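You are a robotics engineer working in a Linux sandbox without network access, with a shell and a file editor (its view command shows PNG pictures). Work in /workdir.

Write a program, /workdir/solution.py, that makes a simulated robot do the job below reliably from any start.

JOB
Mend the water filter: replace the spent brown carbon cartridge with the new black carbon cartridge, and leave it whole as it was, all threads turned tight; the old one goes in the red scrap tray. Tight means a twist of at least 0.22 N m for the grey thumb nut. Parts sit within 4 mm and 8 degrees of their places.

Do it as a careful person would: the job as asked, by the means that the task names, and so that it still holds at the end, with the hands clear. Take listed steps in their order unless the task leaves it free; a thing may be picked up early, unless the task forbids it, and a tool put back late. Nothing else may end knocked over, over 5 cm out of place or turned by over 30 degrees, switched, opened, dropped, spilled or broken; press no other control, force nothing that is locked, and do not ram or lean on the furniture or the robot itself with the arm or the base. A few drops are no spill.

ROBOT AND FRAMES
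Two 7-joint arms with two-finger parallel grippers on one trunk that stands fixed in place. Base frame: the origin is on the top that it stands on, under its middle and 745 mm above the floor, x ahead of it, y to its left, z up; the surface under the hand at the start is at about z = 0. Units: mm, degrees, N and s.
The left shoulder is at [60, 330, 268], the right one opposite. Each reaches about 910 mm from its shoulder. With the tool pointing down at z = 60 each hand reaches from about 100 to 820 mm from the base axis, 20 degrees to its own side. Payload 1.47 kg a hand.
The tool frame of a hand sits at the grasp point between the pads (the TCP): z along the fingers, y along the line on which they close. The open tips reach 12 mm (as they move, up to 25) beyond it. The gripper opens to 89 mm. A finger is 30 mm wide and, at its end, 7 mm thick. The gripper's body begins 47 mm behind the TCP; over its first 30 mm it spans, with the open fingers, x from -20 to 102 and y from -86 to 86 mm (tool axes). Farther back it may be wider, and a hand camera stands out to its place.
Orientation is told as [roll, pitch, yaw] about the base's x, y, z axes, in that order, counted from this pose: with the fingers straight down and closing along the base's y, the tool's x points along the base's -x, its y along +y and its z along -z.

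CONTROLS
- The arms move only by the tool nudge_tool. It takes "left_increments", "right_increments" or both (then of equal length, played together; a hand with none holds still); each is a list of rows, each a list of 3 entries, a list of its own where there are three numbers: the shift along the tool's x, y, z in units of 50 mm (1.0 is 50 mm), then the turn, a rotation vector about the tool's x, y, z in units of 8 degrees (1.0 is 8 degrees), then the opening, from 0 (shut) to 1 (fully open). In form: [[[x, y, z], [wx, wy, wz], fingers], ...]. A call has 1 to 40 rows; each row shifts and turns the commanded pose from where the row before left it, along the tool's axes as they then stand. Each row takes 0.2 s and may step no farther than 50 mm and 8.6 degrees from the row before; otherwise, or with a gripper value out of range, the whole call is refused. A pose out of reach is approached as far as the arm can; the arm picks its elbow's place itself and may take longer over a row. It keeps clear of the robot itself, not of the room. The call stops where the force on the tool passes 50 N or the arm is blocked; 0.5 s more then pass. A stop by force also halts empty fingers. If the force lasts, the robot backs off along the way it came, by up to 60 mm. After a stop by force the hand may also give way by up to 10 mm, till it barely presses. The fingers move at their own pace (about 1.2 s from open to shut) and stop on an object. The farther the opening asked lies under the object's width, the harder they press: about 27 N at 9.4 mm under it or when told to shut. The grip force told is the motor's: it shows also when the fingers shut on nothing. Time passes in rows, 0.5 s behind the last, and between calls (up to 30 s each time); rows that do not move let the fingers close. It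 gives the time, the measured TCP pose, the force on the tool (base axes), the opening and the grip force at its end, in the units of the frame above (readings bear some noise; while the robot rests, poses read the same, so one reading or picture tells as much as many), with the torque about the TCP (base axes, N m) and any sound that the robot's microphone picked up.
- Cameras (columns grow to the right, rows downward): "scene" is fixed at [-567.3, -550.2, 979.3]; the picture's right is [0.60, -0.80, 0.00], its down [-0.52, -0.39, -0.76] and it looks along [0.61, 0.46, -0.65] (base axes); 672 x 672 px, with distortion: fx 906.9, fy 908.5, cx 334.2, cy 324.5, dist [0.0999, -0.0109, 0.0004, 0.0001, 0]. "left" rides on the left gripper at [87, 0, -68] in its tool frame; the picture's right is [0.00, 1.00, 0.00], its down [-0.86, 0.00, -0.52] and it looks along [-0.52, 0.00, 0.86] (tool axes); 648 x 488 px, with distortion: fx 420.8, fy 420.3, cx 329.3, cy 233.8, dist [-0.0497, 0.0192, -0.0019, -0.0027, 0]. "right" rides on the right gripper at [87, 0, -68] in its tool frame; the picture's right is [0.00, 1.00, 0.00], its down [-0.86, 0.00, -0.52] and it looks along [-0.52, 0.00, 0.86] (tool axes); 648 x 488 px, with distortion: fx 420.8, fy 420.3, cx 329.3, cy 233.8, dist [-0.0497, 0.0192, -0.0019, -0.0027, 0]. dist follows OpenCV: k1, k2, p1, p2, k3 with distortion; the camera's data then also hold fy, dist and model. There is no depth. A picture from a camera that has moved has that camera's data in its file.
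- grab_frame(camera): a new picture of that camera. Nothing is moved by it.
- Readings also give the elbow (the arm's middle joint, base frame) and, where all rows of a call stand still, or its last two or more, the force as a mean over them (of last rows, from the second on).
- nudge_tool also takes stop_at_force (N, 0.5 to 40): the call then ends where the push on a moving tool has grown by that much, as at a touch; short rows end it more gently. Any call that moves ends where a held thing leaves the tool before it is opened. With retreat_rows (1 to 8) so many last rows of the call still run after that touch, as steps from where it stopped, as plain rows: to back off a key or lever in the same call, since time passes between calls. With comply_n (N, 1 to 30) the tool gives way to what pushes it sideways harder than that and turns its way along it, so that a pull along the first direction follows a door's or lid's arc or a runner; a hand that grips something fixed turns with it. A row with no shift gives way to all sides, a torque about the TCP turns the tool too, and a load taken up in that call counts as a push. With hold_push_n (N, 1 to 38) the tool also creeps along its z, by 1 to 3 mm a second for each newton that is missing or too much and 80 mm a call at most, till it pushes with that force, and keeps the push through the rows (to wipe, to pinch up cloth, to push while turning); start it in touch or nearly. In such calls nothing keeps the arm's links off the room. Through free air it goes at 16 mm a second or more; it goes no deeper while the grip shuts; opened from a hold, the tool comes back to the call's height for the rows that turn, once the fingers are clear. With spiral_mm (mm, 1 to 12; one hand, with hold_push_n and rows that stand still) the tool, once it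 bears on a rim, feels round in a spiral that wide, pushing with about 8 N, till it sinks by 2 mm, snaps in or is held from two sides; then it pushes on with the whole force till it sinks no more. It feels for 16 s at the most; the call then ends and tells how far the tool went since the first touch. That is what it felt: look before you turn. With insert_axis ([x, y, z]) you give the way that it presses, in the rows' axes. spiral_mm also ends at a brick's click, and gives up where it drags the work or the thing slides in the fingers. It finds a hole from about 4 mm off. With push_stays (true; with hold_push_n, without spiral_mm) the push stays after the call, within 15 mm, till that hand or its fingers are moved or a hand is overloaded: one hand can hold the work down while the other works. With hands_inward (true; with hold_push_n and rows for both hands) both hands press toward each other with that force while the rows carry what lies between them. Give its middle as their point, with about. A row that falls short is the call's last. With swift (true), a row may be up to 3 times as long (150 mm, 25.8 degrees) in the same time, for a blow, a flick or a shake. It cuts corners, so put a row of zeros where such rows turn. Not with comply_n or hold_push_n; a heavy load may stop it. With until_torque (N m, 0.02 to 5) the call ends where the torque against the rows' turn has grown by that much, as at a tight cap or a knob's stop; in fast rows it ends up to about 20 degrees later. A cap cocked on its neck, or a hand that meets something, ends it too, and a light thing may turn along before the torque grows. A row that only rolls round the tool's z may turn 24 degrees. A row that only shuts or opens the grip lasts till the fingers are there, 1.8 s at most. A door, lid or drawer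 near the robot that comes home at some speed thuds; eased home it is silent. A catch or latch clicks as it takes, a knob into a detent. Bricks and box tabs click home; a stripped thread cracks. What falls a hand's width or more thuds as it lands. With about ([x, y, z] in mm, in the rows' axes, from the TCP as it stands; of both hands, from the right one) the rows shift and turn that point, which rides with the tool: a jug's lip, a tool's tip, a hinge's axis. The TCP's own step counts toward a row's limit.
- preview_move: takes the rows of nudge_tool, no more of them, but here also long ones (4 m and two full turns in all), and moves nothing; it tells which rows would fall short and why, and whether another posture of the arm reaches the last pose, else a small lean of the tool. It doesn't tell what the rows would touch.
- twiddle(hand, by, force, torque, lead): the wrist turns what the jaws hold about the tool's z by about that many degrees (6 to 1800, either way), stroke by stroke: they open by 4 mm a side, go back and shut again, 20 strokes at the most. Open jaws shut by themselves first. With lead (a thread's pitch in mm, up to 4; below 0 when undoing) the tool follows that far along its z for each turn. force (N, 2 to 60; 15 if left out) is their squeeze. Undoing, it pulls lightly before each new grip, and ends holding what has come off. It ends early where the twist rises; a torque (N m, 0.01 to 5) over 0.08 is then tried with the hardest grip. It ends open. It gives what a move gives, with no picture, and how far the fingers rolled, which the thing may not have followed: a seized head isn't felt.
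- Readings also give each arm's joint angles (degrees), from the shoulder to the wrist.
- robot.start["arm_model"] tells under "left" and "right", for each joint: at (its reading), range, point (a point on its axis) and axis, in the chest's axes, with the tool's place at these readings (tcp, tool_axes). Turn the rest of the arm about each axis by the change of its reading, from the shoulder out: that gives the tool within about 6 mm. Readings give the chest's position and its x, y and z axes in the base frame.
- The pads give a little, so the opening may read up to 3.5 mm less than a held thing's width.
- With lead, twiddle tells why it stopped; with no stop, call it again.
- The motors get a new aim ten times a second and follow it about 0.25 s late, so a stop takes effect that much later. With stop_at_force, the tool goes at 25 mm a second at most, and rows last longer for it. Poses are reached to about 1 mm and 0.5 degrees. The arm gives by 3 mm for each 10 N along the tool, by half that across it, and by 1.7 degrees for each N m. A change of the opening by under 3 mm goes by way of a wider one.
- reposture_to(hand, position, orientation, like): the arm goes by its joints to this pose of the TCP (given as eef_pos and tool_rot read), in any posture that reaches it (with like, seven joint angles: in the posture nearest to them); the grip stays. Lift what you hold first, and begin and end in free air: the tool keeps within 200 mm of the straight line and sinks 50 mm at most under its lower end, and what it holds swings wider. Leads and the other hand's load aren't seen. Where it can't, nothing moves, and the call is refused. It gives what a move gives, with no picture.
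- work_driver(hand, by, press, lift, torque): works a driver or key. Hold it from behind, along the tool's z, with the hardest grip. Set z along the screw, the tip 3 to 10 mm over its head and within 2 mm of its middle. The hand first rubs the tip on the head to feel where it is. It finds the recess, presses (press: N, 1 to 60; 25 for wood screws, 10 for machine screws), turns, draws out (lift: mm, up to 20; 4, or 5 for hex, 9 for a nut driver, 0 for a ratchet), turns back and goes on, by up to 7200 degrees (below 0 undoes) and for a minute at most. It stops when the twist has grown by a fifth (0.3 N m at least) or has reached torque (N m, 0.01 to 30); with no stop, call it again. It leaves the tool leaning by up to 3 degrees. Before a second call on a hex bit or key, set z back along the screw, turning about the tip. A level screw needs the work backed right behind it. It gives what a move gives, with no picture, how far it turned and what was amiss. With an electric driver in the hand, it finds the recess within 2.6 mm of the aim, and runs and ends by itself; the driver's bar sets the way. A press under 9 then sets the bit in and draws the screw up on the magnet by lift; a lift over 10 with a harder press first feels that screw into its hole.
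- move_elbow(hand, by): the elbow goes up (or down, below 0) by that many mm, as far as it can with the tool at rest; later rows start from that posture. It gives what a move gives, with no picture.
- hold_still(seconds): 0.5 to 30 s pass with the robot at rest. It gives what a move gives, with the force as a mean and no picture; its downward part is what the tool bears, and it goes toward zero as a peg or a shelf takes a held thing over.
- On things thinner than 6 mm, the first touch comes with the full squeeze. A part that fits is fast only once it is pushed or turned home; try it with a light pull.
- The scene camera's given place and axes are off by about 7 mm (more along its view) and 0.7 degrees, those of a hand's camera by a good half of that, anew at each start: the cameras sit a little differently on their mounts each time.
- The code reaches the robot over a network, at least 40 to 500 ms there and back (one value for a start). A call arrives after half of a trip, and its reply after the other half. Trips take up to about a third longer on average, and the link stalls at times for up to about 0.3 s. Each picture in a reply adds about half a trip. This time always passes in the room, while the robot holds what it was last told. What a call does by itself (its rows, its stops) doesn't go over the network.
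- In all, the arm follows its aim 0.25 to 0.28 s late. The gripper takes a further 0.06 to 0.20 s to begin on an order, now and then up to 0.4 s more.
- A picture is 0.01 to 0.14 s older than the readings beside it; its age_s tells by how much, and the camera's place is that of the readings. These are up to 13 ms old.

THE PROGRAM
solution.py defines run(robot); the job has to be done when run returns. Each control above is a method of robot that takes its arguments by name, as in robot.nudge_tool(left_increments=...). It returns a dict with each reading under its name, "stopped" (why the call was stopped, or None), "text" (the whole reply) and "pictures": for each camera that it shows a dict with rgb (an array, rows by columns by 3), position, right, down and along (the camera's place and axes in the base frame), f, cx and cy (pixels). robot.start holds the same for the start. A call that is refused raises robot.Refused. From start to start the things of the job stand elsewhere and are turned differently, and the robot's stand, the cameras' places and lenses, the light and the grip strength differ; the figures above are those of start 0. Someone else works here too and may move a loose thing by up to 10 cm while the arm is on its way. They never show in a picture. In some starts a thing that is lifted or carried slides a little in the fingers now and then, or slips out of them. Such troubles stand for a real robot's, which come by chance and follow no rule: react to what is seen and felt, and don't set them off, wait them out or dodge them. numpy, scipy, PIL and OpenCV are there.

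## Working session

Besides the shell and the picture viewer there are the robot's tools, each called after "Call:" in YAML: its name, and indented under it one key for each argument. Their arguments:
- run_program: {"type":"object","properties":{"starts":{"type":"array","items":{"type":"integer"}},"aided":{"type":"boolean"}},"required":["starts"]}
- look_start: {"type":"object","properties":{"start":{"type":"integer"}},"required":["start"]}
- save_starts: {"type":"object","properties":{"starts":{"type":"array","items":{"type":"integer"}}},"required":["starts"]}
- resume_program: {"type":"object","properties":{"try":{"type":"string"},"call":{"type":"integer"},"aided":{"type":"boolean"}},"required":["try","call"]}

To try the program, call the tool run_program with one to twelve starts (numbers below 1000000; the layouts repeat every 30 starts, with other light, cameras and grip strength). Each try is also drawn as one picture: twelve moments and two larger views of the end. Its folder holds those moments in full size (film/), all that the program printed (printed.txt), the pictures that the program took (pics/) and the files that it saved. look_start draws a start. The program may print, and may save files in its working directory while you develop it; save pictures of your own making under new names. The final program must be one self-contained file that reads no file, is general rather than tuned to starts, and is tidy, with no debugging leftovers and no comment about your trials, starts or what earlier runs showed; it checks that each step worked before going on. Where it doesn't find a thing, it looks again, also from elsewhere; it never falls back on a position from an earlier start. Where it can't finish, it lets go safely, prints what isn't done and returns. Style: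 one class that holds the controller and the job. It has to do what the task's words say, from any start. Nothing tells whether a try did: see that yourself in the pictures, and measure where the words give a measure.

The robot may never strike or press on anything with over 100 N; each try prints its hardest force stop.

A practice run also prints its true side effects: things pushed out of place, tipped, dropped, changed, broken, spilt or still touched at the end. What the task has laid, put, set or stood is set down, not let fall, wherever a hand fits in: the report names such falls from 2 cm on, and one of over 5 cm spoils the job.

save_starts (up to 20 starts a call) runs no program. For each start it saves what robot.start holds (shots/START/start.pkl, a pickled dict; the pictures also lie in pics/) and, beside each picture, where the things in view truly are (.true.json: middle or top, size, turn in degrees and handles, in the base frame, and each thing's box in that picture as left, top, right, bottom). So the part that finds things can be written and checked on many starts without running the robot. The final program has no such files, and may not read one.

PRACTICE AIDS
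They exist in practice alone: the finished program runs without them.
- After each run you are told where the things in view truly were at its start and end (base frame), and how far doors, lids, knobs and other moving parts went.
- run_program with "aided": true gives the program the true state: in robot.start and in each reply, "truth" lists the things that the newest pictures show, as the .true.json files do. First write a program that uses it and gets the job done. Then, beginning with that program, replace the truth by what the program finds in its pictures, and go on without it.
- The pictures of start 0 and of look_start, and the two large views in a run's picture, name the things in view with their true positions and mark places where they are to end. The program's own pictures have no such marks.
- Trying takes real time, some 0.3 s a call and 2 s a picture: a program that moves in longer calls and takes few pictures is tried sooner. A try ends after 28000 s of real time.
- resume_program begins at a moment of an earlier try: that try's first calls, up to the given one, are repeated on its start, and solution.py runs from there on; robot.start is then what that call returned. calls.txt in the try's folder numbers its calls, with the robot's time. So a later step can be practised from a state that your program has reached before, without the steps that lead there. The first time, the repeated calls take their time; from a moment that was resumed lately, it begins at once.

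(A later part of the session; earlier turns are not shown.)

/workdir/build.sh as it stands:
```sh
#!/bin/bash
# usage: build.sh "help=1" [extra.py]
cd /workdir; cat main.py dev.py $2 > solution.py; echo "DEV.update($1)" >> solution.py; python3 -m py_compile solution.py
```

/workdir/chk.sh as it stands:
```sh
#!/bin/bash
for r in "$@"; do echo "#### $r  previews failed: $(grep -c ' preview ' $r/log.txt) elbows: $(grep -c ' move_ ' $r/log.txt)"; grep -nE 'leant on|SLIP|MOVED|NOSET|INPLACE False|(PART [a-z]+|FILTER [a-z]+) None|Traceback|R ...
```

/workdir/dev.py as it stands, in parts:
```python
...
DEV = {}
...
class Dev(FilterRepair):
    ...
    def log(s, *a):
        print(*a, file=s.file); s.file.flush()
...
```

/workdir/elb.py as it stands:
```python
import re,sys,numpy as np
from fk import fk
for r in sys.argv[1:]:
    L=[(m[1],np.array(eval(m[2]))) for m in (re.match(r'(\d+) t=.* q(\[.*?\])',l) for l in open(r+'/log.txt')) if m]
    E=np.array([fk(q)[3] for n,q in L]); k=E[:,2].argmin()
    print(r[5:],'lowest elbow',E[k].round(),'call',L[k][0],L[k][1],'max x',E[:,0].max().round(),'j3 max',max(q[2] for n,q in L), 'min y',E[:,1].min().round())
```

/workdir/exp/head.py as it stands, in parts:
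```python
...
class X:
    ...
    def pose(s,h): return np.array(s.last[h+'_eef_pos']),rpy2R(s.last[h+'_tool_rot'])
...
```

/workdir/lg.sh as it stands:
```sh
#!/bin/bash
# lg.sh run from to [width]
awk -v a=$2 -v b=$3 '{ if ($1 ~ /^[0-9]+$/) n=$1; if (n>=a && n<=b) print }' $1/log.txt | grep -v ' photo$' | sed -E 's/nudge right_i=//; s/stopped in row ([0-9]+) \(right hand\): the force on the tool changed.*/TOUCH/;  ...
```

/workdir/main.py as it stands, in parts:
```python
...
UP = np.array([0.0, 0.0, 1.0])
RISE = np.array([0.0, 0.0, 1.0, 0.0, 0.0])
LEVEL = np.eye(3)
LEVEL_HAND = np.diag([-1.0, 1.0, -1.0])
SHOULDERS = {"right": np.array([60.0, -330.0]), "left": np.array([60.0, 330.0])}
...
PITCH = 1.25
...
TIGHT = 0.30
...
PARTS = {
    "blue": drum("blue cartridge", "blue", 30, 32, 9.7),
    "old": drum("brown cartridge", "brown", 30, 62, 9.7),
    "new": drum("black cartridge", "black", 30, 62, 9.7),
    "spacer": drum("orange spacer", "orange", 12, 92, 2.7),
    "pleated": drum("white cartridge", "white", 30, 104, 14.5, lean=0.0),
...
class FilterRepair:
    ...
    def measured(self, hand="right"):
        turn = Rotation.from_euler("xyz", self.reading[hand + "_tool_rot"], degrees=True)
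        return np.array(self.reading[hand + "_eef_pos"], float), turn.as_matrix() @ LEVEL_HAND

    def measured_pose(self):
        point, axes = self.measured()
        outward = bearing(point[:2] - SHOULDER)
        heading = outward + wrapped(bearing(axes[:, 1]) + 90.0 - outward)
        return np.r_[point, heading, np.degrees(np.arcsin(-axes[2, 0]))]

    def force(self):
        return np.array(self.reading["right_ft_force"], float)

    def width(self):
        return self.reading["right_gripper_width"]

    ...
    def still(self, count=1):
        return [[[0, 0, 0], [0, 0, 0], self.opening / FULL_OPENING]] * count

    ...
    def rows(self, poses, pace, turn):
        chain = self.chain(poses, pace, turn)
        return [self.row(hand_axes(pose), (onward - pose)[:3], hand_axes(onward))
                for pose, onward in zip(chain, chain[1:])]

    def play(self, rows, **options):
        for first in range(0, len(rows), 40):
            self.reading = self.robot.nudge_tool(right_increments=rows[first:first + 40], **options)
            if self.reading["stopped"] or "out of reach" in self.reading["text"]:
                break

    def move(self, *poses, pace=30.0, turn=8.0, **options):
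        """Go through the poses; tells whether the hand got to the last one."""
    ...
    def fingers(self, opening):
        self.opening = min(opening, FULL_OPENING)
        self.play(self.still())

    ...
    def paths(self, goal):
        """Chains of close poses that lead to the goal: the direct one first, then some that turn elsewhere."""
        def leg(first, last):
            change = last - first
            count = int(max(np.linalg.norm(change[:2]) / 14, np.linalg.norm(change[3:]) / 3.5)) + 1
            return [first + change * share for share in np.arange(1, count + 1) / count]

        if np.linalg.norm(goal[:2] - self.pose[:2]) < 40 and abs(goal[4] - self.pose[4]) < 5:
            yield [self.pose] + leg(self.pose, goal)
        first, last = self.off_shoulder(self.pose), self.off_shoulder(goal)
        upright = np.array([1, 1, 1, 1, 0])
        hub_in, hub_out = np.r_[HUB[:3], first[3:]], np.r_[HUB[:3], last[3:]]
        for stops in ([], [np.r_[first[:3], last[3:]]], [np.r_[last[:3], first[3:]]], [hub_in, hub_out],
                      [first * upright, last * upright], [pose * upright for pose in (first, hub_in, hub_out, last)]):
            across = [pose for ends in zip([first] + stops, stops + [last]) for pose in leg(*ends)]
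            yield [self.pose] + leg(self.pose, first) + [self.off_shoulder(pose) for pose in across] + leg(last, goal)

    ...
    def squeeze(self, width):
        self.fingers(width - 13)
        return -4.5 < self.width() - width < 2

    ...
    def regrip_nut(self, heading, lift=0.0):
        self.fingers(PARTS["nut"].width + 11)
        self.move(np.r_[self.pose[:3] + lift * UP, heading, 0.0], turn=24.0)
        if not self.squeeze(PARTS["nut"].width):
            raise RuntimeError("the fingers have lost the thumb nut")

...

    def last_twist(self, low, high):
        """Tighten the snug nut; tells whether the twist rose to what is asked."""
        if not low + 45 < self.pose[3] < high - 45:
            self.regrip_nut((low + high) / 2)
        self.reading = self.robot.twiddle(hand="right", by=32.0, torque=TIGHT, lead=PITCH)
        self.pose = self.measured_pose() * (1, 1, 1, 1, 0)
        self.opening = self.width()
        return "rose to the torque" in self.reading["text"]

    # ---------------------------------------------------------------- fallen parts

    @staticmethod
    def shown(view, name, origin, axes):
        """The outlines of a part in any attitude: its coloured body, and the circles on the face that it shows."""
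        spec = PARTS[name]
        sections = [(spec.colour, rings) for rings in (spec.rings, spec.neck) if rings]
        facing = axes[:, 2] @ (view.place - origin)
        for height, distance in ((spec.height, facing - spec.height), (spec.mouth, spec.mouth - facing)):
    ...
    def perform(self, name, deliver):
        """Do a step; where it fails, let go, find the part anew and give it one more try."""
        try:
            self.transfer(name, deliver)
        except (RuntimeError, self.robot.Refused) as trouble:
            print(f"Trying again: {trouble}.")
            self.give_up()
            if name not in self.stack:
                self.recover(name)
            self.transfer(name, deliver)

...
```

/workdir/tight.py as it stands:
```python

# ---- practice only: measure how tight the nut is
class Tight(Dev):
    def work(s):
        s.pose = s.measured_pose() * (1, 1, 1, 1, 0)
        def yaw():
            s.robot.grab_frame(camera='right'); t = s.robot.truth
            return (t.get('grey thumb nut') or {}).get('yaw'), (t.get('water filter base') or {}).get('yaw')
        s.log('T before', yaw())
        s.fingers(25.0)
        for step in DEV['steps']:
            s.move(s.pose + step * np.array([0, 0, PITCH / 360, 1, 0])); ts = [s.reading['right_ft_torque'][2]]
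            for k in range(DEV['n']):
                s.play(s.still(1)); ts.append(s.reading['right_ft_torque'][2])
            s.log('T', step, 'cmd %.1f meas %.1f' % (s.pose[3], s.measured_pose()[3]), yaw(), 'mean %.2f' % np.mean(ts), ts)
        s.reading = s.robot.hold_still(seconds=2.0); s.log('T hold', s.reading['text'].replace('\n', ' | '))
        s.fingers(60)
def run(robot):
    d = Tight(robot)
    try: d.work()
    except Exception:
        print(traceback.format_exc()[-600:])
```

```bash
cd /workdir; n=$(grep twiddle runs/048_start175/calls.txt | cut -d' ' -f1); echo $n; ./lg.sh runs/048_start175 $((n-5)) $((n+12)) 125; ./build.sh "steps=[-2,-2,2,2,2,3,3,4,4,4,-4,-4,-4,-3,-3,-2,-2,-2,-2,-2,-2,-2,-2],n=3,call=$n" tight.py
```

```text
421
416 t=716/600 12 p[22.2,-160.4,182.2] r[0,0,58] F[0.4,0.4,-0.1] T0.01 w48.9 q[123,-72,-18,170,-17,81,-118] e408 
417 t=718/603 1 p[21.7,-160.0,182.4] r[0,0,58] F[-2.5,0.8,-0.5] T0.01 w36.9 q[123,-72,-18,170,-17,81,-118] e408 
418 t=720/606 3 until_t=0.15 p[21.2,-159.5,182.2] r[0,0,2] F[-3.2,3.4,1.6] T0.0 w36.9 q[108,-69,-5,170,-5,78,-75] e422 
419 t=726/622 36 until_t=0.1 p[22.8,-159.9,181.5] r[0,0,-147] F[-0.4,-1.3,1.9] T-0.09 w36.9 q[68,-77,28,169,27,86,41] e380 st
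TIGHT snug (-104.0,-112.0)
421 t=739/648 twidd hand=right by=32.0 torque=0.3 lead=1.25 p[22.8,-160.2,180.8] r[0,0,-161] F[0.4,0.0,-0.6] T0.01 w55.2 q[64
422 t=741/651 1 p[22.8,-160.2,180.8] r[0,0,-161] F[0.4,1.7,-0.9] T-0.12 w36.9 q[64,-79,31,169,30,88,51] e372 
424 t=742/656 1 p[22.8,-160.2,180.5] r[0,0,-161] F[0.0,2.7,0.5] T0.06 w36.9 q[64,-79,31,169,30,88,51] e370 
425 t=743/659 1 p[22.9,-160.3,180.5] r[0,0,-162] F[-0.6,1.0,-0.7] T-0.06 w36.9 q[64,-79,31,169,30,88,52] e372 
426 t=744/663 1 p[22.7,-160.2,180.6] r[0,0,-162] F[0.9,-1.4,0.0] T0.03 w36.9 q[64,-79,31,169,30,88,52] e372 
427 t=746/666 1 p[22.4,-160.3,180.7] r[0,0,-162] F[0.6,-1.7,-0.8] T0.12 w36.9 q[64,-79,31,169,30,88,52] e369 
428 t=747/669 1 p[22.4,-160.4,180.5] r[0,0,-163] F[-2.2,0.3,-0.2] T-0.07 w36.9 q[64,-79,31,169,30,88,52] e366 
429 t=748/672 1 p[22.4,-160.4,180.4] r[0,0,-163] F[-2.2,2.3,0.2] T-0.14 w36.9 q[64,-79,31,169,30,88,52] e369 
430 t=749/676 1 p[22.4,-160.3,180.3] r[0,0,-163] F[-2.2,-1.6,0.1] T0.11 w36.9 q[64,-79,31,169,30,88,53] e370 
431 t=750/678 1 p[22.4,-160.2,180.3] r[0,0,-163] F[-1.6,-1.7,0.4] T0.01 w36.9 q[64,-79,31,169,30,88,53] e370 
432 t=751/682 1 p[22.4,-160.2,180.2] r[0,0,-163] F[-0.4,0.3,-0.3] T-0.01 w36.9 q[64,-79,31,169,30,88,53] e370 
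TIGHT left True [(-118.0,-112.0),[0.06,-0.06,0.03],[0.12,-0.07,-0.14],[0.11,0.01,-0.01]] (-119.0,-112.0)
```

Call:
resume_program:
  try: "048_start175"
  call: 421
  aided: true

```text
start 175: the program ran to its end; ended at 857 s after 119 calls; force stops 0; side effects: none; picture: runs/049_start175/film.png
truly, at the start (base frame, mm): water filter base middle [32.0, -163.0, 91.0], turned -110.0 degrees; blue mineral cartridge middle [21.0, -159.0, 47.0], turned -110.0 degrees; new black carbon cartridge middle [196.0, -195.0, 15.0], turned 115.0 degrees; orange spacer disc middle [21.0, -159.0, 98.0], turned -110.0 degrees; white pleated cartridge middle [21.0, -159.0, 119.0], turned -110.0 degrees; clear filter housing middle [21.0, -159.0, 94.0], turned -110.0 degrees; grey thumb nut middle [21.0, -159.0, 163.0], turned -110.0 degrees; yellow end cap middle [21.0, -159.0, 180.0], turned -110.0 degrees; spent brown carbon cartridge middle [21.0, -159.0, 77.0], turned -110.0 degrees; purifier scrap top [218.0, 103.0, 4.0], turned -99.0 degrees; water filter leaflet middle [428.0, -67.0, 133.0], turned -90.0 degrees; green tray middle [214.0, -311.0, 6.0], turned -94.0 degrees; red scrap tray middle [218.0, 103.0, 6.0], turned -99.0 degrees
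truly, at the end (base frame, mm): water filter base middle [31.0, -167.0, 91.0], turned -119.0 degrees; blue mineral cartridge middle [21.0, -162.0, 47.0], turned -119.0 degrees; new black carbon cartridge middle [21.0, -161.0, 77.0], turned -142.0 degrees; orange spacer disc middle [21.0, -161.0, 98.0], turned -130.0 degrees; white pleated cartridge middle [22.0, -161.0, 119.0], turned -118.0 degrees; clear filter housing middle [21.0, -161.0, 94.0], turned -117.0 degrees; grey thumb nut middle [21.0, -161.0, 163.0], turned -129.0 degrees; yellow end cap middle [184.0, -103.0, 8.0], turned -72.0 degrees; spent brown carbon cartridge middle [221.0, 103.0, 19.0], turned 138.0 degrees; purifier scrap top [218.0, 103.0, 4.0], turned -99.0 degrees; green tray middle [214.0, -311.0, 6.0], turned -94.0 degrees; red scrap tray middle [218.0, 103.0, 6.0], turned -99.0 degrees; water filter leaflet middle [428.0, -67.0, 133.0], turned -90.0 degrees
```

```bash
cd /workdir && grep '^T ' runs/049_start175/log.txt | grep -v hold | cut -c1-200
```

```text
T before (-118.0, -112.0)
T -2 cmd 17.1 meas 17.1 (-119.0, -112.0) mean 0.02 [0.35, -0.07, -0.1, -0.11]
T -2 cmd 15.1 meas 14.9 (-120.0, -113.0) mean 0.02 [0.1, -0.06, 0.08, -0.06]
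T 2 cmd 17.1 meas 16.8 (-119.0, -112.0) mean -0.03 [-0.05, -0.04, -0.01, -0.01]
T 2 cmd 19.1 meas 18.8 (-117.0, -111.0) mean -0.08 [-0.26, -0.05, -0.01, 0.01]
T 2 cmd 21.1 meas 20.9 (-115.0, -110.0) mean -0.01 [-0.03, 0.07, 0.02, -0.09]
T 3 cmd 24.1 meas 23.9 (-112.0, -109.0) mean -0.08 [-0.06, -0.07, -0.11, -0.09]
T 3 cmd 27.1 meas 27.2 (-109.0, -107.0) mean -0.10 [-0.25, -0.1, -0.08, 0.01]
T 4 cmd 31.1 meas 30.9 (-105.0, -106.0) mean -0.12 [-0.19, -0.14, -0.07, -0.07]
T 4 cmd 35.1 meas 35.0 (-101.0, -106.0) mean -0.09 [-0.17, -0.07, -0.06, -0.06]
T 4 cmd 39.1 meas 39.1 (-97.0, -105.0) mean -0.04 [-0.05, -0.06, -0.03, -0.03]
T -4 cmd 35.1 meas 34.9 (-101.0, -105.0) mean -0.04 [0.05, -0.1, -0.01, -0.08]
T -4 cmd 31.1 meas 31.3 (-104.0, -106.0) mean 0.12 [0.17, 0.14, 0.07, 0.08]
T -4 cmd 27.1 meas 27.0 (-108.0, -108.0) mean 0.03 [0.08, -0.01, 0.05, 0.01]
T -3 cmd 24.1 meas 24.4 (-111.0, -109.0) mean 0.17 [0.21, 0.14, 0.14, 0.19]
T -3 cmd 21.1 meas 21.1 (-114.0, -110.0) mean 0.07 [0.23, 0.07, 0.02, -0.03]
T -2 cmd 19.1 meas 19.0 (-116.0, -111.0) mean 0.10 [0.19, -0.06, 0.16, 0.12]
T -2 cmd 17.1 meas 16.9 (-118.0, -112.0) mean 0.02 [0.06, 0.02, 0.0, -0.01]
T -2 cmd 15.1 meas 15.4 (-120.0, -113.0) mean 0.15 [0.22, 0.17, 0.12, 0.11]
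T -2 cmd 13.1 meas 13.1 (-122.0, -115.0) mean -0.01 [0.14, -0.11, -0.05, -0.03]
T -2 cmd 11.1 meas 11.1 (-124.0, -116.0) mean 0.10 [0.1, 0.14, 0.0, 0.14]
T -2 cmd 9.1 meas 9.2 (-125.0, -117.0) mean 0.15 [0.31, 0.0, 0.12, 0.19]
T -2 cmd 7.1 meas 7.3 (-127.0, -117.0) mean 0.11 [0.12, 0.15, 0.05, 0.1]
T -2 cmd 5.1 meas 5.2 (-129.0, -118.0) mean 0.08 [0.33, 0.02, -0.07, 0.03]
```

```bash
cd /workdir && cat > tight3.py <<'E'

# ---- practice only: a pressed extra turn
class Tight(Dev):
    def work(s):
        s.pose = s.measured_pose() * (1, 1, 1, 1, 0)
        def yaw():
            s.robot.grab_frame(camera='right'); t = s.robot.truth
            return (t.get('grey thumb nut') or {}).get('yaw'), (t.get('water filter base') or {}).get('yaw')
        s.log('T before', yaw())
        s.fingers(25.0)
        s.play(s.still(4), hold_push_n=DEV['push']); s.log('T pressed', s.force(), yaw())
        for step in DEV['steps']:
            s.pose[2] = s.measured()[0][2]
            s.move(s.pose + step * np.array([0, 0, 0, 1, 0]), turn=1.0, hold_push_n=DEV['push']); ts = [s.reading['right_ft_torque'][2]]; f = s.force()
            for k in range(2):
                s.play(s.still(1)); ts.append(s.reading['right_ft_torque'][2])
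            s.log('T', step, 'cmd %.1f meas %.1f z %.1f' % (s.pose[3], s.measured_pose()[3], s.measured_pose()[2]), yaw(), f, ts, [t for t in s.reading['text'].split('\n') if 'sound' in t or 'heard' in t])
        s.fingers(60); s.log('T open', yaw(), s.measured_pose().round(1))
def run(robot):
    d = Tight(robot)
    try: d.work()
    except Exception:
        print(traceback.format_exc()[-600:])
E
./build.sh "steps=[-5,-3,-3,-3,-3,-3,-3,-3,-3],push=12.0,call=421" tight3.py
```

```text
(no output)
```

Call:
resume_program:
  try: "048_start175"
  call: 421
  aided: true

```text
start 175: the program ran to its end; ended at 785 s after 42 calls; force stops 0; side effects: none; picture: runs/050_start175/film.png
truly, at the start (base frame, mm): water filter base middle [32.0, -163.0, 91.0], turned -110.0 degrees; blue mineral cartridge middle [21.0, -159.0, 47.0], turned -110.0 degrees; new black carbon cartridge middle [196.0, -195.0, 15.0], turned 115.0 degrees; orange spacer disc middle [21.0, -159.0, 98.0], turned -110.0 degrees; white pleated cartridge middle [21.0, -159.0, 119.0], turned -110.0 degrees; clear filter housing middle [21.0, -159.0, 94.0], turned -110.0 degrees; grey thumb nut middle [21.0, -159.0, 163.0], turned -110.0 degrees; yellow end cap middle [21.0, -159.0, 180.0], turned -110.0 degrees; spent brown carbon cartridge middle [21.0, -159.0, 77.0], turned -110.0 degrees; purifier scrap top [218.0, 103.0, 4.0], turned -99.0 degrees; water filter leaflet middle [428.0, -67.0, 133.0], turned -90.0 degrees; green tray middle [214.0, -311.0, 6.0], turned -94.0 degrees; red scrap tray middle [218.0, 103.0, 6.0], turned -99.0 degrees
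truly, at the end (base frame, mm): water filter base middle [32.0, -165.0, 91.0], turned -112.0 degrees; blue mineral cartridge middle [21.0, -161.0, 47.0], turned -112.0 degrees; new black carbon cartridge middle [21.0, -160.0, 77.0], turned -135.0 degrees; orange spacer disc middle [21.0, -160.0, 98.0], turned -123.0 degrees; white pleated cartridge middle [22.0, -160.0, 119.0], turned -112.0 degrees; clear filter housing middle [21.0, -160.0, 94.0], turned -110.0 degrees; grey thumb nut middle [22.0, -160.0, 163.0], turned -129.0 degrees; yellow end cap middle [184.0, -103.0, 8.0], turned -72.0 degrees; spent brown carbon cartridge middle [221.0, 103.0, 19.0], turned 138.0 degrees; purifier scrap top [218.0, 103.0, 4.0], turned -99.0 degrees; green tray middle [214.0, -311.0, 6.0], turned -94.0 degrees; red scrap tray middle [218.0, 103.0, 6.0], turned -99.0 degrees; water filter leaflet middle [428.0, -67.0, 133.0], turned -90.0 degrees
```

```bash
cd /workdir && grep '^T ' runs/050_start175/log.txt | cut -c1-200; grep -iE 'crack|sound|stopped' runs/050_start175/log.txt | cut -c1-260
```

```text
T before (-118.0, -112.0)
T pressed [ 2.4 -3.8 11.9] (-118.0, -112.0)
T -5 cmd 14.1 meas 14.3 z 179.6 (-121.0, -112.0) [ 3.1 -4.8 11.7] [0.42, 0.01, 0.12] []
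T -3 cmd 11.1 meas 11.5 z 178.6 (-123.0, -112.0) [ 3.9 -4.9 12.8] [0.46, 0.31, 0.26] []
T -3 cmd 8.1 meas 8.5 z 177.7 (-125.0, -112.0) [ 2.6 -5.4 10.4] [0.53, 0.29, 0.12] []
T -3 cmd 5.1 meas 5.6 z 176.4 (-127.0, -112.0) [ 3.2 -3.4 10.5] [0.55, 0.41, 0.32] []
T -3 cmd 2.1 meas 2.7 z 175.4 (-128.0, -112.0) [ 3.4 -4.1 12.3] [0.54, 0.31, 0.18] []
T -3 cmd -0.9 meas -0.5 z 174.2 (-129.0, -112.0) [ 2.3 -4.3 10.5] [0.52, 0.38, 0.15] []
T -3 cmd -3.9 meas -3.5 z 173.4 (-129.0, -112.0) [ 3.7 -5.4 11.9] [0.47, 0.19, 0.07] []
T -3 cmd -6.9 meas -6.4 z 172.4 (-129.0, -112.0) [ 1.7 -5.2 12.1] [0.41, 0.27, -0.01] []
T -3 cmd -9.9 meas -9.6 z 171.8 (-129.0, -112.0) [ 1.7 -5.  12.2] [0.39, 0.32, 0.17] []
T open (-129.0, -112.0) [  22.4 -160.4  171.6   -9.7   -0.6]
```

```bash
cd /workdir && cp main.py main_v8.py && python3 - <<'E'
s=open('main.py').read()
old=s[s.index('    def last_twist(self, low, high):'):s.index('    # ---------------------------------------------------------------- fallen parts')]
new='''    def last_twist(self, low, high):
        """Tighten the snug nut; tells whether the twist rose to what is asked. A few degrees more follow,
        with the hand bearing down so that the loose base cannot turn along."""
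        if not low + 45 < self.pose[3] < high - 45:
            self.regrip_nut((low + high) / 2)
        self.reading = self.robot.twiddle(hand="right", by=32.0, torque=TIGHT, lead=PITCH)
        tight = "rose to the torque" in self.reading["text"]
        self.pose, self.opening = self.measured_pose() * UPRIGHT, self.width()
        if tight and self.squeeze(PARTS["nut"].width):
            self.play(self.still(2) + self.rows([self.pose - (0, 0, 0, 6, 0)], 1.0, 1.0), hold_push_n=10.0)
            self.pose = self.measured_pose() * UPRIGHT
        return tight

'''
s=s.replace(old,new)
s=s.replace('RISE = np.array([0.0, 0.0, 1.0, 0.0, 0.0])\n','RISE = np.array([0.0, 0.0, 1.0, 0.0, 0.0])\nUPRIGHT = np.array([1.0, 1.0, 1.0, 1.0, 0.0])\n')
s=s.replace('        upright = np.array([1, 1, 1, 1, 0])\n','')
s=s.replace('[first * upright, last * upright], [pose * upright for pose in','[first * UPRIGHT, last * UPRIGHT], [pose * UPRIGHT for pose in')
open('main.py','w').write(s)
E
grep -n 'upright\b' main.py | grep -v '"""' | cut -c1-140; awk 'length>120' main.py
cat > tight4.py <<'E'

class Tight(Dev):
    def yaw(s):
        s.robot.grab_frame(camera='right'); t = s.robot.truth
        return (t.get('grey thumb nut') or {}).get('yaw'), (t.get('water filter base') or {}).get('yaw')
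    def last_twist(s, low, high):
        a = s.yaw(); ok = super().last_twist(low, high)
        s.log('TIGHT', ok, 'snug', a, 'left', s.yaw(), 'torque', s.reading['right_ft_torque'][2], s.force())
        return ok
def run(robot):
    d = Tight(robot)
    try: d.work()
    except Exception:
        d.log(traceback.format_exc()); print(traceback.format_exc()[-600:])
E
./build.sh "" tight4.py
```

```text
969:        upright = self.held.axes[:, 2]
970:        return np.degrees(np.arctan2(-upright[0], -upright[2]))
```

Call:
run_program:
  starts: [150,154,155,157,160,161,175,162]
  aided: true

```text
start 150: the program ran to its end; ended at 846 s after 501 calls; force stops 0; side effects: none; picture: runs/051_start150/film.png
truly, at the start (base frame, mm): water filter base middle [157.0, -12.0, 91.0], turned -108.0 degrees; blue mineral cartridge middle [146.0, -8.0, 47.0], turned -108.0 degrees; new black carbon cartridge middle [103.0, -221.0, 15.0], turned -158.0 degrees; orange spacer disc middle [146.0, -8.0, 98.0], turned -108.0 degrees; white pleated cartridge middle [146.0, -8.0, 119.0], turned -108.0 degrees; clear filter housing middle [146.0, -8.0, 94.0], turned -108.0 degrees; grey thumb nut middle [146.0, -8.0, 163.0], turned -108.0 degrees; yellow end cap middle [146.0, -8.0, 180.0], turned -108.0 degrees; spent brown carbon cartridge middle [146.0, -8.0, 77.0], turned -108.0 degrees; purifier scrap top [261.0, 190.0, 4.0], turned -90.0 degrees; water filter leaflet middle [478.0, 9.0, 133.0], turned -99.0 degrees; red scrap tray middle [261.0, 190.0, 6.0], turned -90.0 degrees; green tray middle [247.0, -269.0, 6.0], turned -96.0 degrees
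truly, at the end (base frame, mm): water filter base middle [157.0, -13.0, 91.0], turned -109.0 degrees; blue mineral cartridge middle [146.0, -9.0, 47.0], turned -109.0 degrees; new black carbon cartridge middle [146.0, -10.0, 77.0], turned 37.0 degrees; orange spacer disc middle [146.0, -10.0, 98.0], turned -118.0 degrees; white pleated cartridge middle [147.0, -9.0, 119.0], turned -101.0 degrees; clear filter housing middle [147.0, -9.0, 94.0], turned -108.0 degrees; grey thumb nut middle [146.0, -9.0, 163.0], turned -126.0 degrees; yellow end cap middle [146.0, -9.0, 180.0], turned -81.0 degrees; spent brown carbon cartridge middle [261.0, 191.0, 19.0], turned -144.0 degrees; purifier scrap top [261.0, 190.0, 4.0], turned -90.0 degrees; red scrap tray middle [261.0, 190.0, 6.0], turned -90.0 degrees; water filter leaflet middle [478.0, 9.0, 133.0], turned -99.0 degrees; green tray middle [247.0, -269.0, 6.0], turned -96.0 degrees
the black cartridge slipped out of the fingers
The filter is mended.

start 154: the program ran to its end; ended at 733 s after 457 calls; force stops 0; side effects: none; picture: runs/051_start154/film.png
truly, at the start (base frame, mm): water filter base middle [218.0, -26.0, 91.0], turned -59.0 degrees; blue mineral cartridge middle [208.0, -31.0, 47.0], turned -59.0 degrees; new black carbon cartridge middle [162.0, -240.0, 15.0], turned -163.0 degrees; orange spacer disc middle [208.0, -31.0, 98.0], turned -59.0 degrees; clear filter housing middle [208.0, -31.0, 94.0], turned -59.0 degrees; grey thumb nut middle [208.0, -31.0, 163.0], turned -59.0 degrees; yellow end cap middle [208.0, -31.0, 180.0], turned -59.0 degrees; spent brown carbon cartridge middle [208.0, -31.0, 77.0], turned -59.0 degrees; purifier scrap top [265.0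, 175.0, 4.0], turned -116.0 degrees; water filter leaflet middle [498.0, 16.0, 133.0], turned -90.0 degrees; green tray middle [262.0, -268.0, 6.0], turned -101.0 degrees; red scrap tray middle [265.0, 175.0, 6.0], turned -116.0 degrees
truly, at the end (base frame, mm): water filter base middle [218.0, -26.0, 91.0], turned -59.0 degrees; blue mineral cartridge middle [208.0, -31.0, 47.0], turned -59.0 degrees; new black carbon cartridge middle [208.0, -31.0, 77.0], turned 179.0 degrees; orange spacer disc middle [208.0, -31.0, 98.0], turned -60.0 degrees; clear filter housing middle [209.0, -32.0, 94.0], turned -59.0 degrees; grey thumb nut middle [208.0, -31.0, 163.0], turned -92.0 degrees; yellow end cap middle [208.0, -31.0, 180.0], turned -58.0 degrees; spent brown carbon cartridge middle [266.0, 175.0, 19.0], turned 99.0 degrees; purifier scrap top [265.0, 175.0, 4.0], turned -116.0 degrees; red scrap tray middle [265.0, 175.0, 6.0], turned -116.0 degrees; water filter leaflet middle [498.0, 16.0, 133.0], turned -90.0 degrees; green tray middle [262.0, -268.0, 6.0], turned -101.0 degrees
The filter is mended.

start 155: the program ran to its end; ended at 613 s after 441 calls; force stops 0; side effects: none; picture: runs/051_start155/film.png
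truly, at the start (base frame, mm): water filter base middle [170.0, 11.0, 91.0], turned -157.0 degrees; blue mineral cartridge middle [166.0, 22.0, 47.0], turned -157.0 degrees; new black carbon cartridge middle [283.0, -292.0, 19.0], turned -30.0 degrees; orange spacer disc middle [166.0, 22.0, 98.0], turned -157.0 degrees; white pleated cartridge middle [166.0, 22.0, 119.0], turned -157.0 degrees; clear filter housing middle [166.0, 22.0, 94.0], turned -157.0 degrees; grey thumb nut middle [166.0, 22.0, 163.0], turned -157.0 degrees; yellow end cap middle [166.0, 22.0, 180.0], turned -157.0 degrees; spent brown carbon cartridge middle [166.0, 22.0, 77.0], turned -157.0 degrees; purifier scrap top [274.0, 239.0, 4.0], turned -101.0 degrees; water filter leaflet middle [495.0, 50.0, 133.0], turned -90.0 degrees; green tray middle [252.0, -262.0, 6.0], turned -88.0 degrees; red scrap tray middle [274.0, 239.0, 6.0], turned -101.0 degrees
truly, at the end (base frame, mm): water filter base middle [172.0, 10.0, 91.0], turned -158.0 degrees; blue mineral cartridge middle [167.0, 21.0, 47.0], turned -159.0 degrees; new black carbon cartridge middle [167.0, 21.0, 77.0], turned 32.0 degrees; orange spacer disc middle [167.0, 20.0, 98.0], turned 156.0 degrees; white pleated cartridge middle [167.0, 20.0, 119.0], turned -158.0 degrees; clear filter housing middle [167.0, 20.0, 94.0], turned -158.0 degrees; grey thumb nut middle [167.0, 21.0, 163.0], turned -171.0 degrees; yellow end cap middle [167.0, 21.0, 180.0], turned -156.0 degrees; spent brown carbon cartridge middle [274.0, 239.0, 19.0], turned 79.0 degrees; purifier scrap top [274.0, 239.0, 4.0], turned -101.0 degrees; red scrap tray middle [274.0, 239.0, 6.0], turned -101.0 degrees; water filter leaflet middle [495.0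, 50.0, 133.0], turned -90.0 degrees; green tray middle [252.0, -262.0, 6.0], turned -88.0 degrees
The filter is mended.

start 157: the program ran to its end; ended at 632 s after 441 calls; force stops 0; side effects: none; picture: runs/051_start157/film.png
truly, at the start (base frame, mm): water filter base middle [195.0, -65.0, 91.0], turned -95.0 degrees; blue mineral cartridge middle [183.0, -64.0, 47.0], turned -95.0 degrees; new black carbon cartridge middle [167.0, -194.0, 15.0], turned 8.0 degrees; clear filter housing middle [183.0, -64.0, 94.0], turned -95.0 degrees; grey thumb nut middle [183.0, -64.0, 163.0], turned -95.0 degrees; yellow end cap middle [183.0, -64.0, 180.0], turned -95.0 degrees; spent brown carbon cartridge middle [183.0, -64.0, 77.0], turned -95.0 degrees; purifier scrap top [265.0, 156.0, 4.0], turned -97.0 degrees; water filter leaflet middle [499.0, 15.0, 133.0], turned -94.0 degrees; green tray middle [252.0, -260.0, 6.0], turned -98.0 degrees; red scrap tray middle [265.0, 156.0, 6.0], turned -97.0 degrees
truly, at the end (base frame, mm): water filter base middle [195.0, -65.0, 91.0], turned -96.0 degrees; blue mineral cartridge middle [184.0, -63.0, 47.0], turned -96.0 degrees; new black carbon cartridge middle [184.0, -63.0, 77.0], turned 150.0 degrees; orange spacer disc middle [183.0, -63.0, 98.0], turned -99.0 degrees; clear filter housing middle [184.0, -63.0, 94.0], turned -97.0 degrees; grey thumb nut middle [184.0, -63.0, 163.0], turned -118.0 degrees; yellow end cap middle [184.0, -63.0, 180.0], turned -97.0 degrees; spent brown carbon cartridge middle [263.0, 157.0, 19.0], turned -32.0 degrees; purifier scrap top [265.0, 156.0, 4.0], turned -97.0 degrees; green tray middle [252.0, -260.0, 6.0], turned -98.0 degrees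; red scrap tray middle [265.0, 156.0, 6.0], turned -97.0 degrees; water filter leaflet middle [499.0, 15.0, 133.0], turned -94.0 degrees
The filter is mended.

start 160: the program ran to its end; ended at 657 s after 445 calls; force stops 0; side effects: none; picture: runs/051_start160/film.png
truly, at the start (base frame, mm): water filter base middle [142.0, 36.0, 91.0], turned -84.0 degrees; blue mineral cartridge middle [130.0, 35.0, 47.0], turned -84.0 degrees; new black carbon cartridge middle [164.0, -138.0, 15.0], turned 112.0 degrees; orange spacer disc middle [130.0, 35.0, 98.0], turned -84.0 degrees; white pleated cartridge middle [130.0, 35.0, 119.0], turned -84.0 degrees; clear filter housing middle [130.0, 35.0, 94.0], turned -84.0 degrees; grey thumb nut middle [130.0, 35.0, 163.0], turned -84.0 degrees; yellow end cap middle [130.0, 35.0, 180.0], turned -84.0 degrees; spent brown carbon cartridge middle [130.0, 35.0, 77.0], turned -84.0 degrees; purifier scrap top [271.0, 282.0, 4.0], turned -86.0 degrees; water filter leaflet middle [502.0, 33.0, 133.0], turned -91.0 degrees; red scrap tray middle [271.0, 282.0, 6.0], turned -86.0 degrees
truly, at the end (base frame, mm): water filter base middle [142.0, 36.0, 91.0], turned -84.0 degrees; blue mineral cartridge middle [130.0, 35.0, 47.0], turned -84.0 degrees; new black carbon cartridge middle [131.0, 35.0, 77.0], turned 109.0 degrees; orange spacer disc middle [131.0, 35.0, 98.0], turned -64.0 degrees; white pleated cartridge middle [131.0, 35.0, 119.0], turned -83.0 degrees; clear filter housing middle [131.0, 35.0, 94.0], turned -84.0 degrees; grey thumb nut middle [130.0, 35.0, 163.0], turned -100.0 degrees; yellow end cap middle [130.0, 35.0, 180.0], turned -86.0 degrees; spent brown carbon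 cartridge middle [273.0, 281.0, 19.0], turned -142.0 degrees; purifier scrap top [271.0, 282.0, 4.0], turned -86.0 degrees; green tray middle [274.0, -180.0, 6.0], turned -96.0 degrees; red scrap tray middle [271.0, 282.0, 6.0], turned -86.0 degrees; water filter leaflet middle [502.0, 33.0, 133.0], turned -91.0 degrees
The filter is mended.

start 161: the program ran to its end; ended at 885 s after 546 calls; force stops 0; side effects: none; picture: runs/051_start161/film.png
truly, at the start (base frame, mm): water filter base middle [141.0, -124.0, 91.0], turned -79.0 degrees; blue mineral cartridge middle [130.0, -126.0, 47.0], turned -79.0 degrees; new black carbon cartridge middle [201.0, -285.0, 19.0], turned -86.0 degrees; clear filter housing middle [130.0, -126.0, 94.0], turned -79.0 degrees; grey thumb nut middle [130.0, -126.0, 163.0], turned -79.0 degrees; yellow end cap middle [130.0, -126.0, 180.0], turned -79.0 degrees; spent brown carbon cartridge middle [130.0, -126.0, 77.0], turned -79.0 degrees; purifier scrap top [264.0, 150.0, 4.0], turned -93.0 degrees; water filter leaflet middle [492.0, -18.0, 133.0], turned -91.0 degrees; green tray middle [234.0, -310.0, 6.0], turned -92.0 degrees; red scrap tray middle [264.0, 150.0, 6.0], turned -93.0 degrees
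truly, at the end (base frame, mm): water filter base middle [138.0, -126.0, 91.0], turned -82.0 degrees; blue mineral cartridge middle [127.0, -127.0, 47.0], turned -82.0 degrees; new black carbon cartridge middle [127.0, -128.0, 77.0], turned 92.0 degrees; orange spacer disc middle [127.0, -127.0, 98.0], turned -73.0 degrees; clear filter housing middle [127.0, -128.0, 94.0], turned -49.0 degrees; grey thumb nut middle [127.0, -127.0, 163.0], turned -84.0 degrees; yellow end cap middle [127.0, -127.0, 180.0], turned -66.0 degrees; spent brown carbon cartridge middle [262.0, 150.0, 19.0], turned -82.0 degrees; purifier scrap top [264.0, 150.0, 4.0], turned -93.0 degrees; green tray middle [234.0, -310.0, 6.0], turned -92.0 degrees; red scrap tray middle [264.0, 150.0, 6.0], turned -93.0 degrees; water filter leaflet middle [492.0, -18.0, 133.0], turned -91.0 degrees
the housing slipped out of the fingers
The filter is mended.

start 175: the program ran to its end; ended at 784 s after 441 calls; force stops 0; side effects: none; picture: runs/051_start175/film.png
truly, at the start (base frame, mm): water filter base middle [32.0, -163.0, 91.0], turned -110.0 degrees; blue mineral cartridge middle [21.0, -159.0, 47.0], turned -110.0 degrees; new black carbon cartridge middle [196.0, -195.0, 15.0], turned 115.0 degrees; orange spacer disc middle [21.0, -159.0, 98.0], turned -110.0 degrees; white pleated cartridge middle [21.0, -159.0, 119.0], turned -110.0 degrees; clear filter housing middle [21.0, -159.0, 94.0], turned -110.0 degrees; grey thumb nut middle [21.0, -159.0, 163.0], turned -110.0 degrees; yellow end cap middle [21.0, -159.0, 180.0], turned -110.0 degrees; spent brown carbon cartridge middle [21.0, -159.0, 77.0], turned -110.0 degrees; purifier scrap top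 [218.0, 103.0, 4.0], turned -99.0 degrees; water filter leaflet middle [428.0, -67.0, 133.0], turned -90.0 degrees; green tray middle [214.0, -311.0, 6.0], turned -94.0 degrees; red scrap tray middle [218.0, 103.0, 6.0], turned -99.0 degrees
truly, at the end (base frame, mm): water filter base middle [33.0, -164.0, 91.0], turned -116.0 degrees; blue mineral cartridge middle [23.0, -159.0, 47.0], turned -116.0 degrees; new black carbon cartridge middle [23.0, -160.0, 77.0], turned -138.0 degrees; orange spacer disc middle [23.0, -159.0, 98.0], turned -116.0 degrees; white pleated cartridge middle [23.0, -159.0, 119.0], turned -115.0 degrees; clear filter housing middle [23.0, -159.0, 94.0], turned -109.0 degrees; grey thumb nut middle [23.0, -159.0, 163.0], turned -127.0 degrees; yellow end cap middle [23.0, -159.0, 180.0], turned -101.0 degrees; spent brown carbon cartridge middle [219.0, 104.0, 19.0], turned 142.0 degrees; purifier scrap top [218.0, 103.0, 4.0], turned -99.0 degrees; green tray middle [214.0, -311.0, 6.0], turned -94.0 degrees; red scrap tray middle [218.0, 103.0, 6.0], turned -99.0 degrees; water filter leaflet middle [428.0, -67.0, 133.0], turned -90.0 degrees
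The filter is mended.

start 162: the program ran to its end; ended at 684 s after 498 calls; force stops 0; side effects: none; picture: runs/051_start162/film.png
truly, at the start (base frame, mm): water filter base middle [215.0, -22.0, 91.0], turned -116.0 degrees; blue mineral cartridge middle [205.0, -17.0, 47.0], turned -116.0 degrees; new black carbon cartridge middle [32.0, -159.0, 15.0], turned -152.0 degrees; orange spacer disc middle [205.0, -17.0, 98.0], turned -116.0 degrees; white pleated cartridge middle [205.0, -17.0, 119.0], turned -116.0 degrees; clear filter housing middle [205.0, -17.0, 94.0], turned -116.0 degrees; grey thumb nut middle [205.0, -17.0, 163.0], turned -116.0 degrees; yellow end cap middle [205.0, -17.0, 180.0], turned -116.0 degrees; spent brown carbon cartridge middle [205.0, -17.0, 77.0], turned -116.0 degrees; water filter leaflet middle [474.0, 68.0, 133.0], turned -98.0 degrees; red scrap tray middle [263.0, 234.0, 6.0], turned -91.0 degrees; green tray middle [229.0, -243.0, 6.0], turned -89.0 degrees
truly, at the end (base frame, mm): water filter base middle [215.0, -22.0, 91.0], turned -116.0 degrees; blue mineral cartridge middle [205.0, -17.0, 47.0], turned -116.0 degrees; new black carbon cartridge middle [205.0, -17.0, 77.0], turned -56.0 degrees; orange spacer disc middle [205.0, -18.0, 98.0], turned -119.0 degrees; white pleated cartridge middle [206.0, -16.0, 119.0], turned -117.0 degrees; clear filter housing middle [205.0, -16.0, 94.0], turned -116.0 degrees; grey thumb nut middle [205.0, -17.0, 163.0], turned -128.0 degrees; yellow end cap middle [205.0, -17.0, 180.0], turned -127.0 degrees; spent brown carbon cartridge middle [265.0, 235.0, 19.0], turned 79.0 degrees; water filter leaflet middle [474.0, 68.0, 133.0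], turned -98.0 degrees; green tray middle [229.0, -243.0, 6.0], turned -89.0 degrees; red scrap tray middle [263.0, 234.0, 6.0], turned -91.0 degrees
the orange spacer slipped out of the fingers
the orange spacer slipped out of the fingers
The filter is mended.
```

```bash
cd /workdir && grep -H -E '^TIGHT' runs/051_*/log.txt | cut -c1-170; ./chk.sh runs/051_* 2>&1 | grep -v -e 'lowest elbow' -e 'fingers rolled' | cut -c1-150
```

```text
runs/051_start150/log.txt:TIGHT True snug (-107.0, -109.0) left (-126.0, -109.0) torque 0.42 [ 1.5 -3.2 10.4]
runs/051_start154/log.txt:TIGHT True snug (-75.0, -59.0) left (-92.0, -59.0) torque 0.4 [-2.  -5.5  9.8]
runs/051_start155/log.txt:TIGHT True snug (-152.0, -158.0) left (-171.0, -158.0) torque 0.51 [-1.2 -4.6 10.9]
runs/051_start157/log.txt:TIGHT True snug (-99.0, -96.0) left (-118.0, -96.0) torque 0.48 [ 0.1 -3.6 10.1]
runs/051_start160/log.txt:TIGHT True snug (-84.0, -84.0) left (-100.0, -84.0) torque 0.35 [-1.1 -6.2 11.2]
runs/051_start161/log.txt:TIGHT True snug (-67.0, -82.0) left (-84.0, -82.0) torque 0.47 [-2.4 -2.1 10.6]
runs/051_start162/log.txt:TIGHT True snug (-115.0, -116.0) left (-128.0, -116.0) torque 0.26 [-1.5 -3.3  9.5]
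runs/051_start175/log.txt:TIGHT True snug (-110.0, -116.0) left (-127.0, -116.0) torque 0.43 [ 2.4 -4.5 11. ]
#### runs/051_start150  previews failed: 0 elbows: 2
250: SLIP new [ 131. -123. 205. 83. 35.]
#### runs/051_start154  previews failed: 0 elbows: 7
372: PART nut None true [138. 137. 0.] guess [ 71.7 104.7 0. ] tilt 0 q (0.88,0.65)
#### runs/051_start155  previews failed: 0 elbows: 5
269: PART spacer None true [ 456. -359. 0.] guess [ 392.7 -394. 0. ] tilt 0 q (0.21,0.31)
#### runs/051_start157  previews failed: 0 elbows: 4
243: PART new None true [ 167. -194. 0.] guess [ 167.8 -193.8 0. ] tilt 0 q (0.92,0.8)
253: PART new None true [ 167. -194. 0.] guess [ 167.7 -194.7 0. ] tilt 0 q (0.93,0.77)
#### runs/051_start160  previews failed: 3 elbows: 11
237: PART old None true [273. 281. 4.] guess [273.2 280.8 4. ] tilt 0 q (0.99,0.92)
242: PART old None true [273. 281. 4.] guess [273.2 280.8 4. ] tilt 0 q (0.0,0.0)
246: PART old None true [273. 281. 4.] guess [273.2 280.8 4. ] tilt 0 q (0.17,0.36)
#### runs/051_start161  previews failed: 0 elbows: 8
146: SLIP housing [ 130. -125. 272. 61. 0.]
227:224 t=349/435 repos hand=right positio=[300.0,-100.0,380.0] p[300.1,-100.3,380.4] r[0,0,-135] q[42,-27,1,118,0,90,-2] e554 
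524: MOVED water filter base [141.0,-123.0,91.0] [138.0,-126.0,91.0]
#### runs/051_start162  previews failed: 0 elbows: 5
193: SLIP spacer [204. -14. 178. 105. 35.]
301: SLIP spacer [ 279. -388. 65. 95. 35.]
#### runs/051_start175  previews failed: 0 elbows: 2
```

```bash
cd /workdir && n=$(grep twiddle runs/051_start162/calls.txt | cut -d' ' -f1); ./lg.sh runs/051_start162 $((n-2)) $((n+4)) 140; sed -n '/def find_part/,/def tray_in/p' main.py; ./lg.sh runs/051_start157 228 250 130 | grep -v '^[0-9]* t='; ./lg.sh runs/051_start160 222 262 150 | grep -v '^[0-9]* t='
```

```text
458 t=630/735 40 until_t=0.1 p[205.3,-17.2,181.4] r[0,0,-114] F[-0.8,1.0,-0.5] T-0.11 w38.0 q[46,-22,19,146,8,56,-8] e556 stopped in row 25 
460 t=642/761 twidd hand=right by=32.0 torque=0.3 lead=1.25 p[205.2,-17.2,181.3] r[0,0,-126] F[0.8,-0.1,0.0] T-0.02 w56.9 q[44,-22,20,146,10
461 t=644/762 1 p[205.2,-17.2,181.3] r[0,0,-126] F[-0.6,-0.1,0.7] T-0.02 w37.8 q[44,-22,20,146,10,56,3] e555 
462 t=646/770 9 hold_pu=10.0 p[205.7,-16.1,180.9] r[0,0,-132] F[-1.5,-3.3,9.5] T0.26 w37.8 q[42,-22,22,146,10,56,9] e557 
TIGHT True snug (-115.0,-116.0) left (-128.0,-116.0) torque 0.26 [-1.5 -3.3 9.5]
464 t=648/775 1 p[205.7,-16.1,180.8] r[0,0,-132] F[0.4,-0.1,-0.4] T-0.03 w56.0 q[42,-22,22,146,10,56,9] e557 
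    def find_part(self, view, name, guess, radius):
        """Where a part stands: on the filter, or else on the table or in a tray."""
        if name in self.stack:
            place = self.locate(view, self.sections(name), guess, radius)
            return None if place is None else self.gauge(view, name, place)
        relief = self.relief(name)
        taken = (relief > self.ground) & (relief > 30)
        for floor in sorted((0.0, TRAY_FLOOR), key=lambda floor: abs(floor - guess[2])):
            place = self.locate(view, self.sections(name), np.r_[guess[:2], floor], radius, taken=taken)
            if place is not None:
                tray = max(self.around(view, colour, name, place) for colour in ("red", "green"))
                if (tray > 0.5) == (floor > 0):
                    return place
        return None

    def gauge(self, view, name, place):
        """Move a sighting along the line of sight where the part's size shows it to sit at another height."""
        sections, ray = self.sections(name), (view.place - place) / (view.place - place)[2]
        ways = []
        for climb in np.arange(max(PARTS[name].seat - place[2] - 3, -12.0), 12.5):
            near = place + climb * ray + square(4, 0.5)
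            sharp = self.sharpness(view, sections, [(other, LEVEL) for other in near])
            ways.append((sharp.max() + 0.02, place) if abs(climb) < 4 else (sharp.max(), near[np.argmax(sharp)]))
        return best_first(ways)[0][1]

    def around(self, view, colour, name, place):
        """The share of a colour on the ground just before a part at a place, as the camera sees it."""
        arc = toward(bearing(view.place - place) + np.arange(-80.0, 81.0, 10.0))
        return self.cover(view, colour, place + np.stack([(PARTS[name].radius + gap) * arc for gap in (3, 6)])).mean()

    def tray_in(self, view, colour):
 PART old [262.9 157.2 4. ] true [263. 157. 4.] guess [263.9 157.3 4. ] tilt 0 q (0.93,0.98)
=== STEP 6 new install call 230
 FILTER blue [183.6 -64.2 0. ] blue [183. -64. 32.] base [195.0,-65.0,91.0] -95.0
 PART new None true [ 167. -194. 0.] guess [ 167.8 -193.8 0. ] tilt 0 q (0.92,0.8)
 PART new [ 167.7 -194.7 0. ] true [ 167. -194. 0.] guess [ 167.8 -193.8 0. ] tilt 0 q (0.97,0.75)
 PART new None true [ 167. -194. 0.] guess [ 167.7 -194.7 0. ] tilt 0 q (0.93,0.77)
 TRAY [271.1 281.4 4. ] [271.0,282.0,6.0]
 PART old None true [273. 281. 4.] guess [273.2 280.8 4. ] tilt 0 q (0.99,0.92)
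 PART old None true [273. 281. 4.] guess [273.2 280.8 4. ] tilt 0 q (0.0,0.0)
 PART old None true [273. 281. 4.] guess [273.2 280.8 4. ] tilt 0 q (0.17,0.36)
 PART old [273.7 279.9 4. ] true [273. 281. 4.] guess [273.2 280.8 4. ] tilt 0 q (0.99,1.0)
=== STEP 6 new install call 244
 FILTER blue [131.1 34.8 0. ] blue [130. 35. 32.] base [142.0,36.0,91.0] -84.0
 PART new [ 164.2 -137.7 0. ] true [ 164. -138. 0.] guess [ 164.7 -137. 0. ] tilt 0 q (0.96,0.91)
```

```bash
cd /workdir && python3 - <<'E'
s=open('main.py').read()
old='''        except (RuntimeError, self.robot.Refused) as trouble:
            print(f"Stopped: {trouble}.'''
new='''        except Exception as trouble:
            print(f"Stopped: {trouble}.'''
assert s.count(old)==1
open('main.py','w').write(s.replace(old,new))
E
cp main.py solution.py && python3 -m py_compile solution.py && (python3 -m pyflakes solution.py 2>/dev/null; true) && grep -nE 'open\(|pickle|truth|DEV|import ' solution.py; md5sum solution.py
```

```text
8:from itertools import product
9:from types import SimpleNamespace
11:import cv2
12:import numpy as np
13:from scipy.optimize import least_squares
14:from scipy.spatial.transform import Rotation
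cbcd4ca1104ccba358edd5084a054247  solution.py
```

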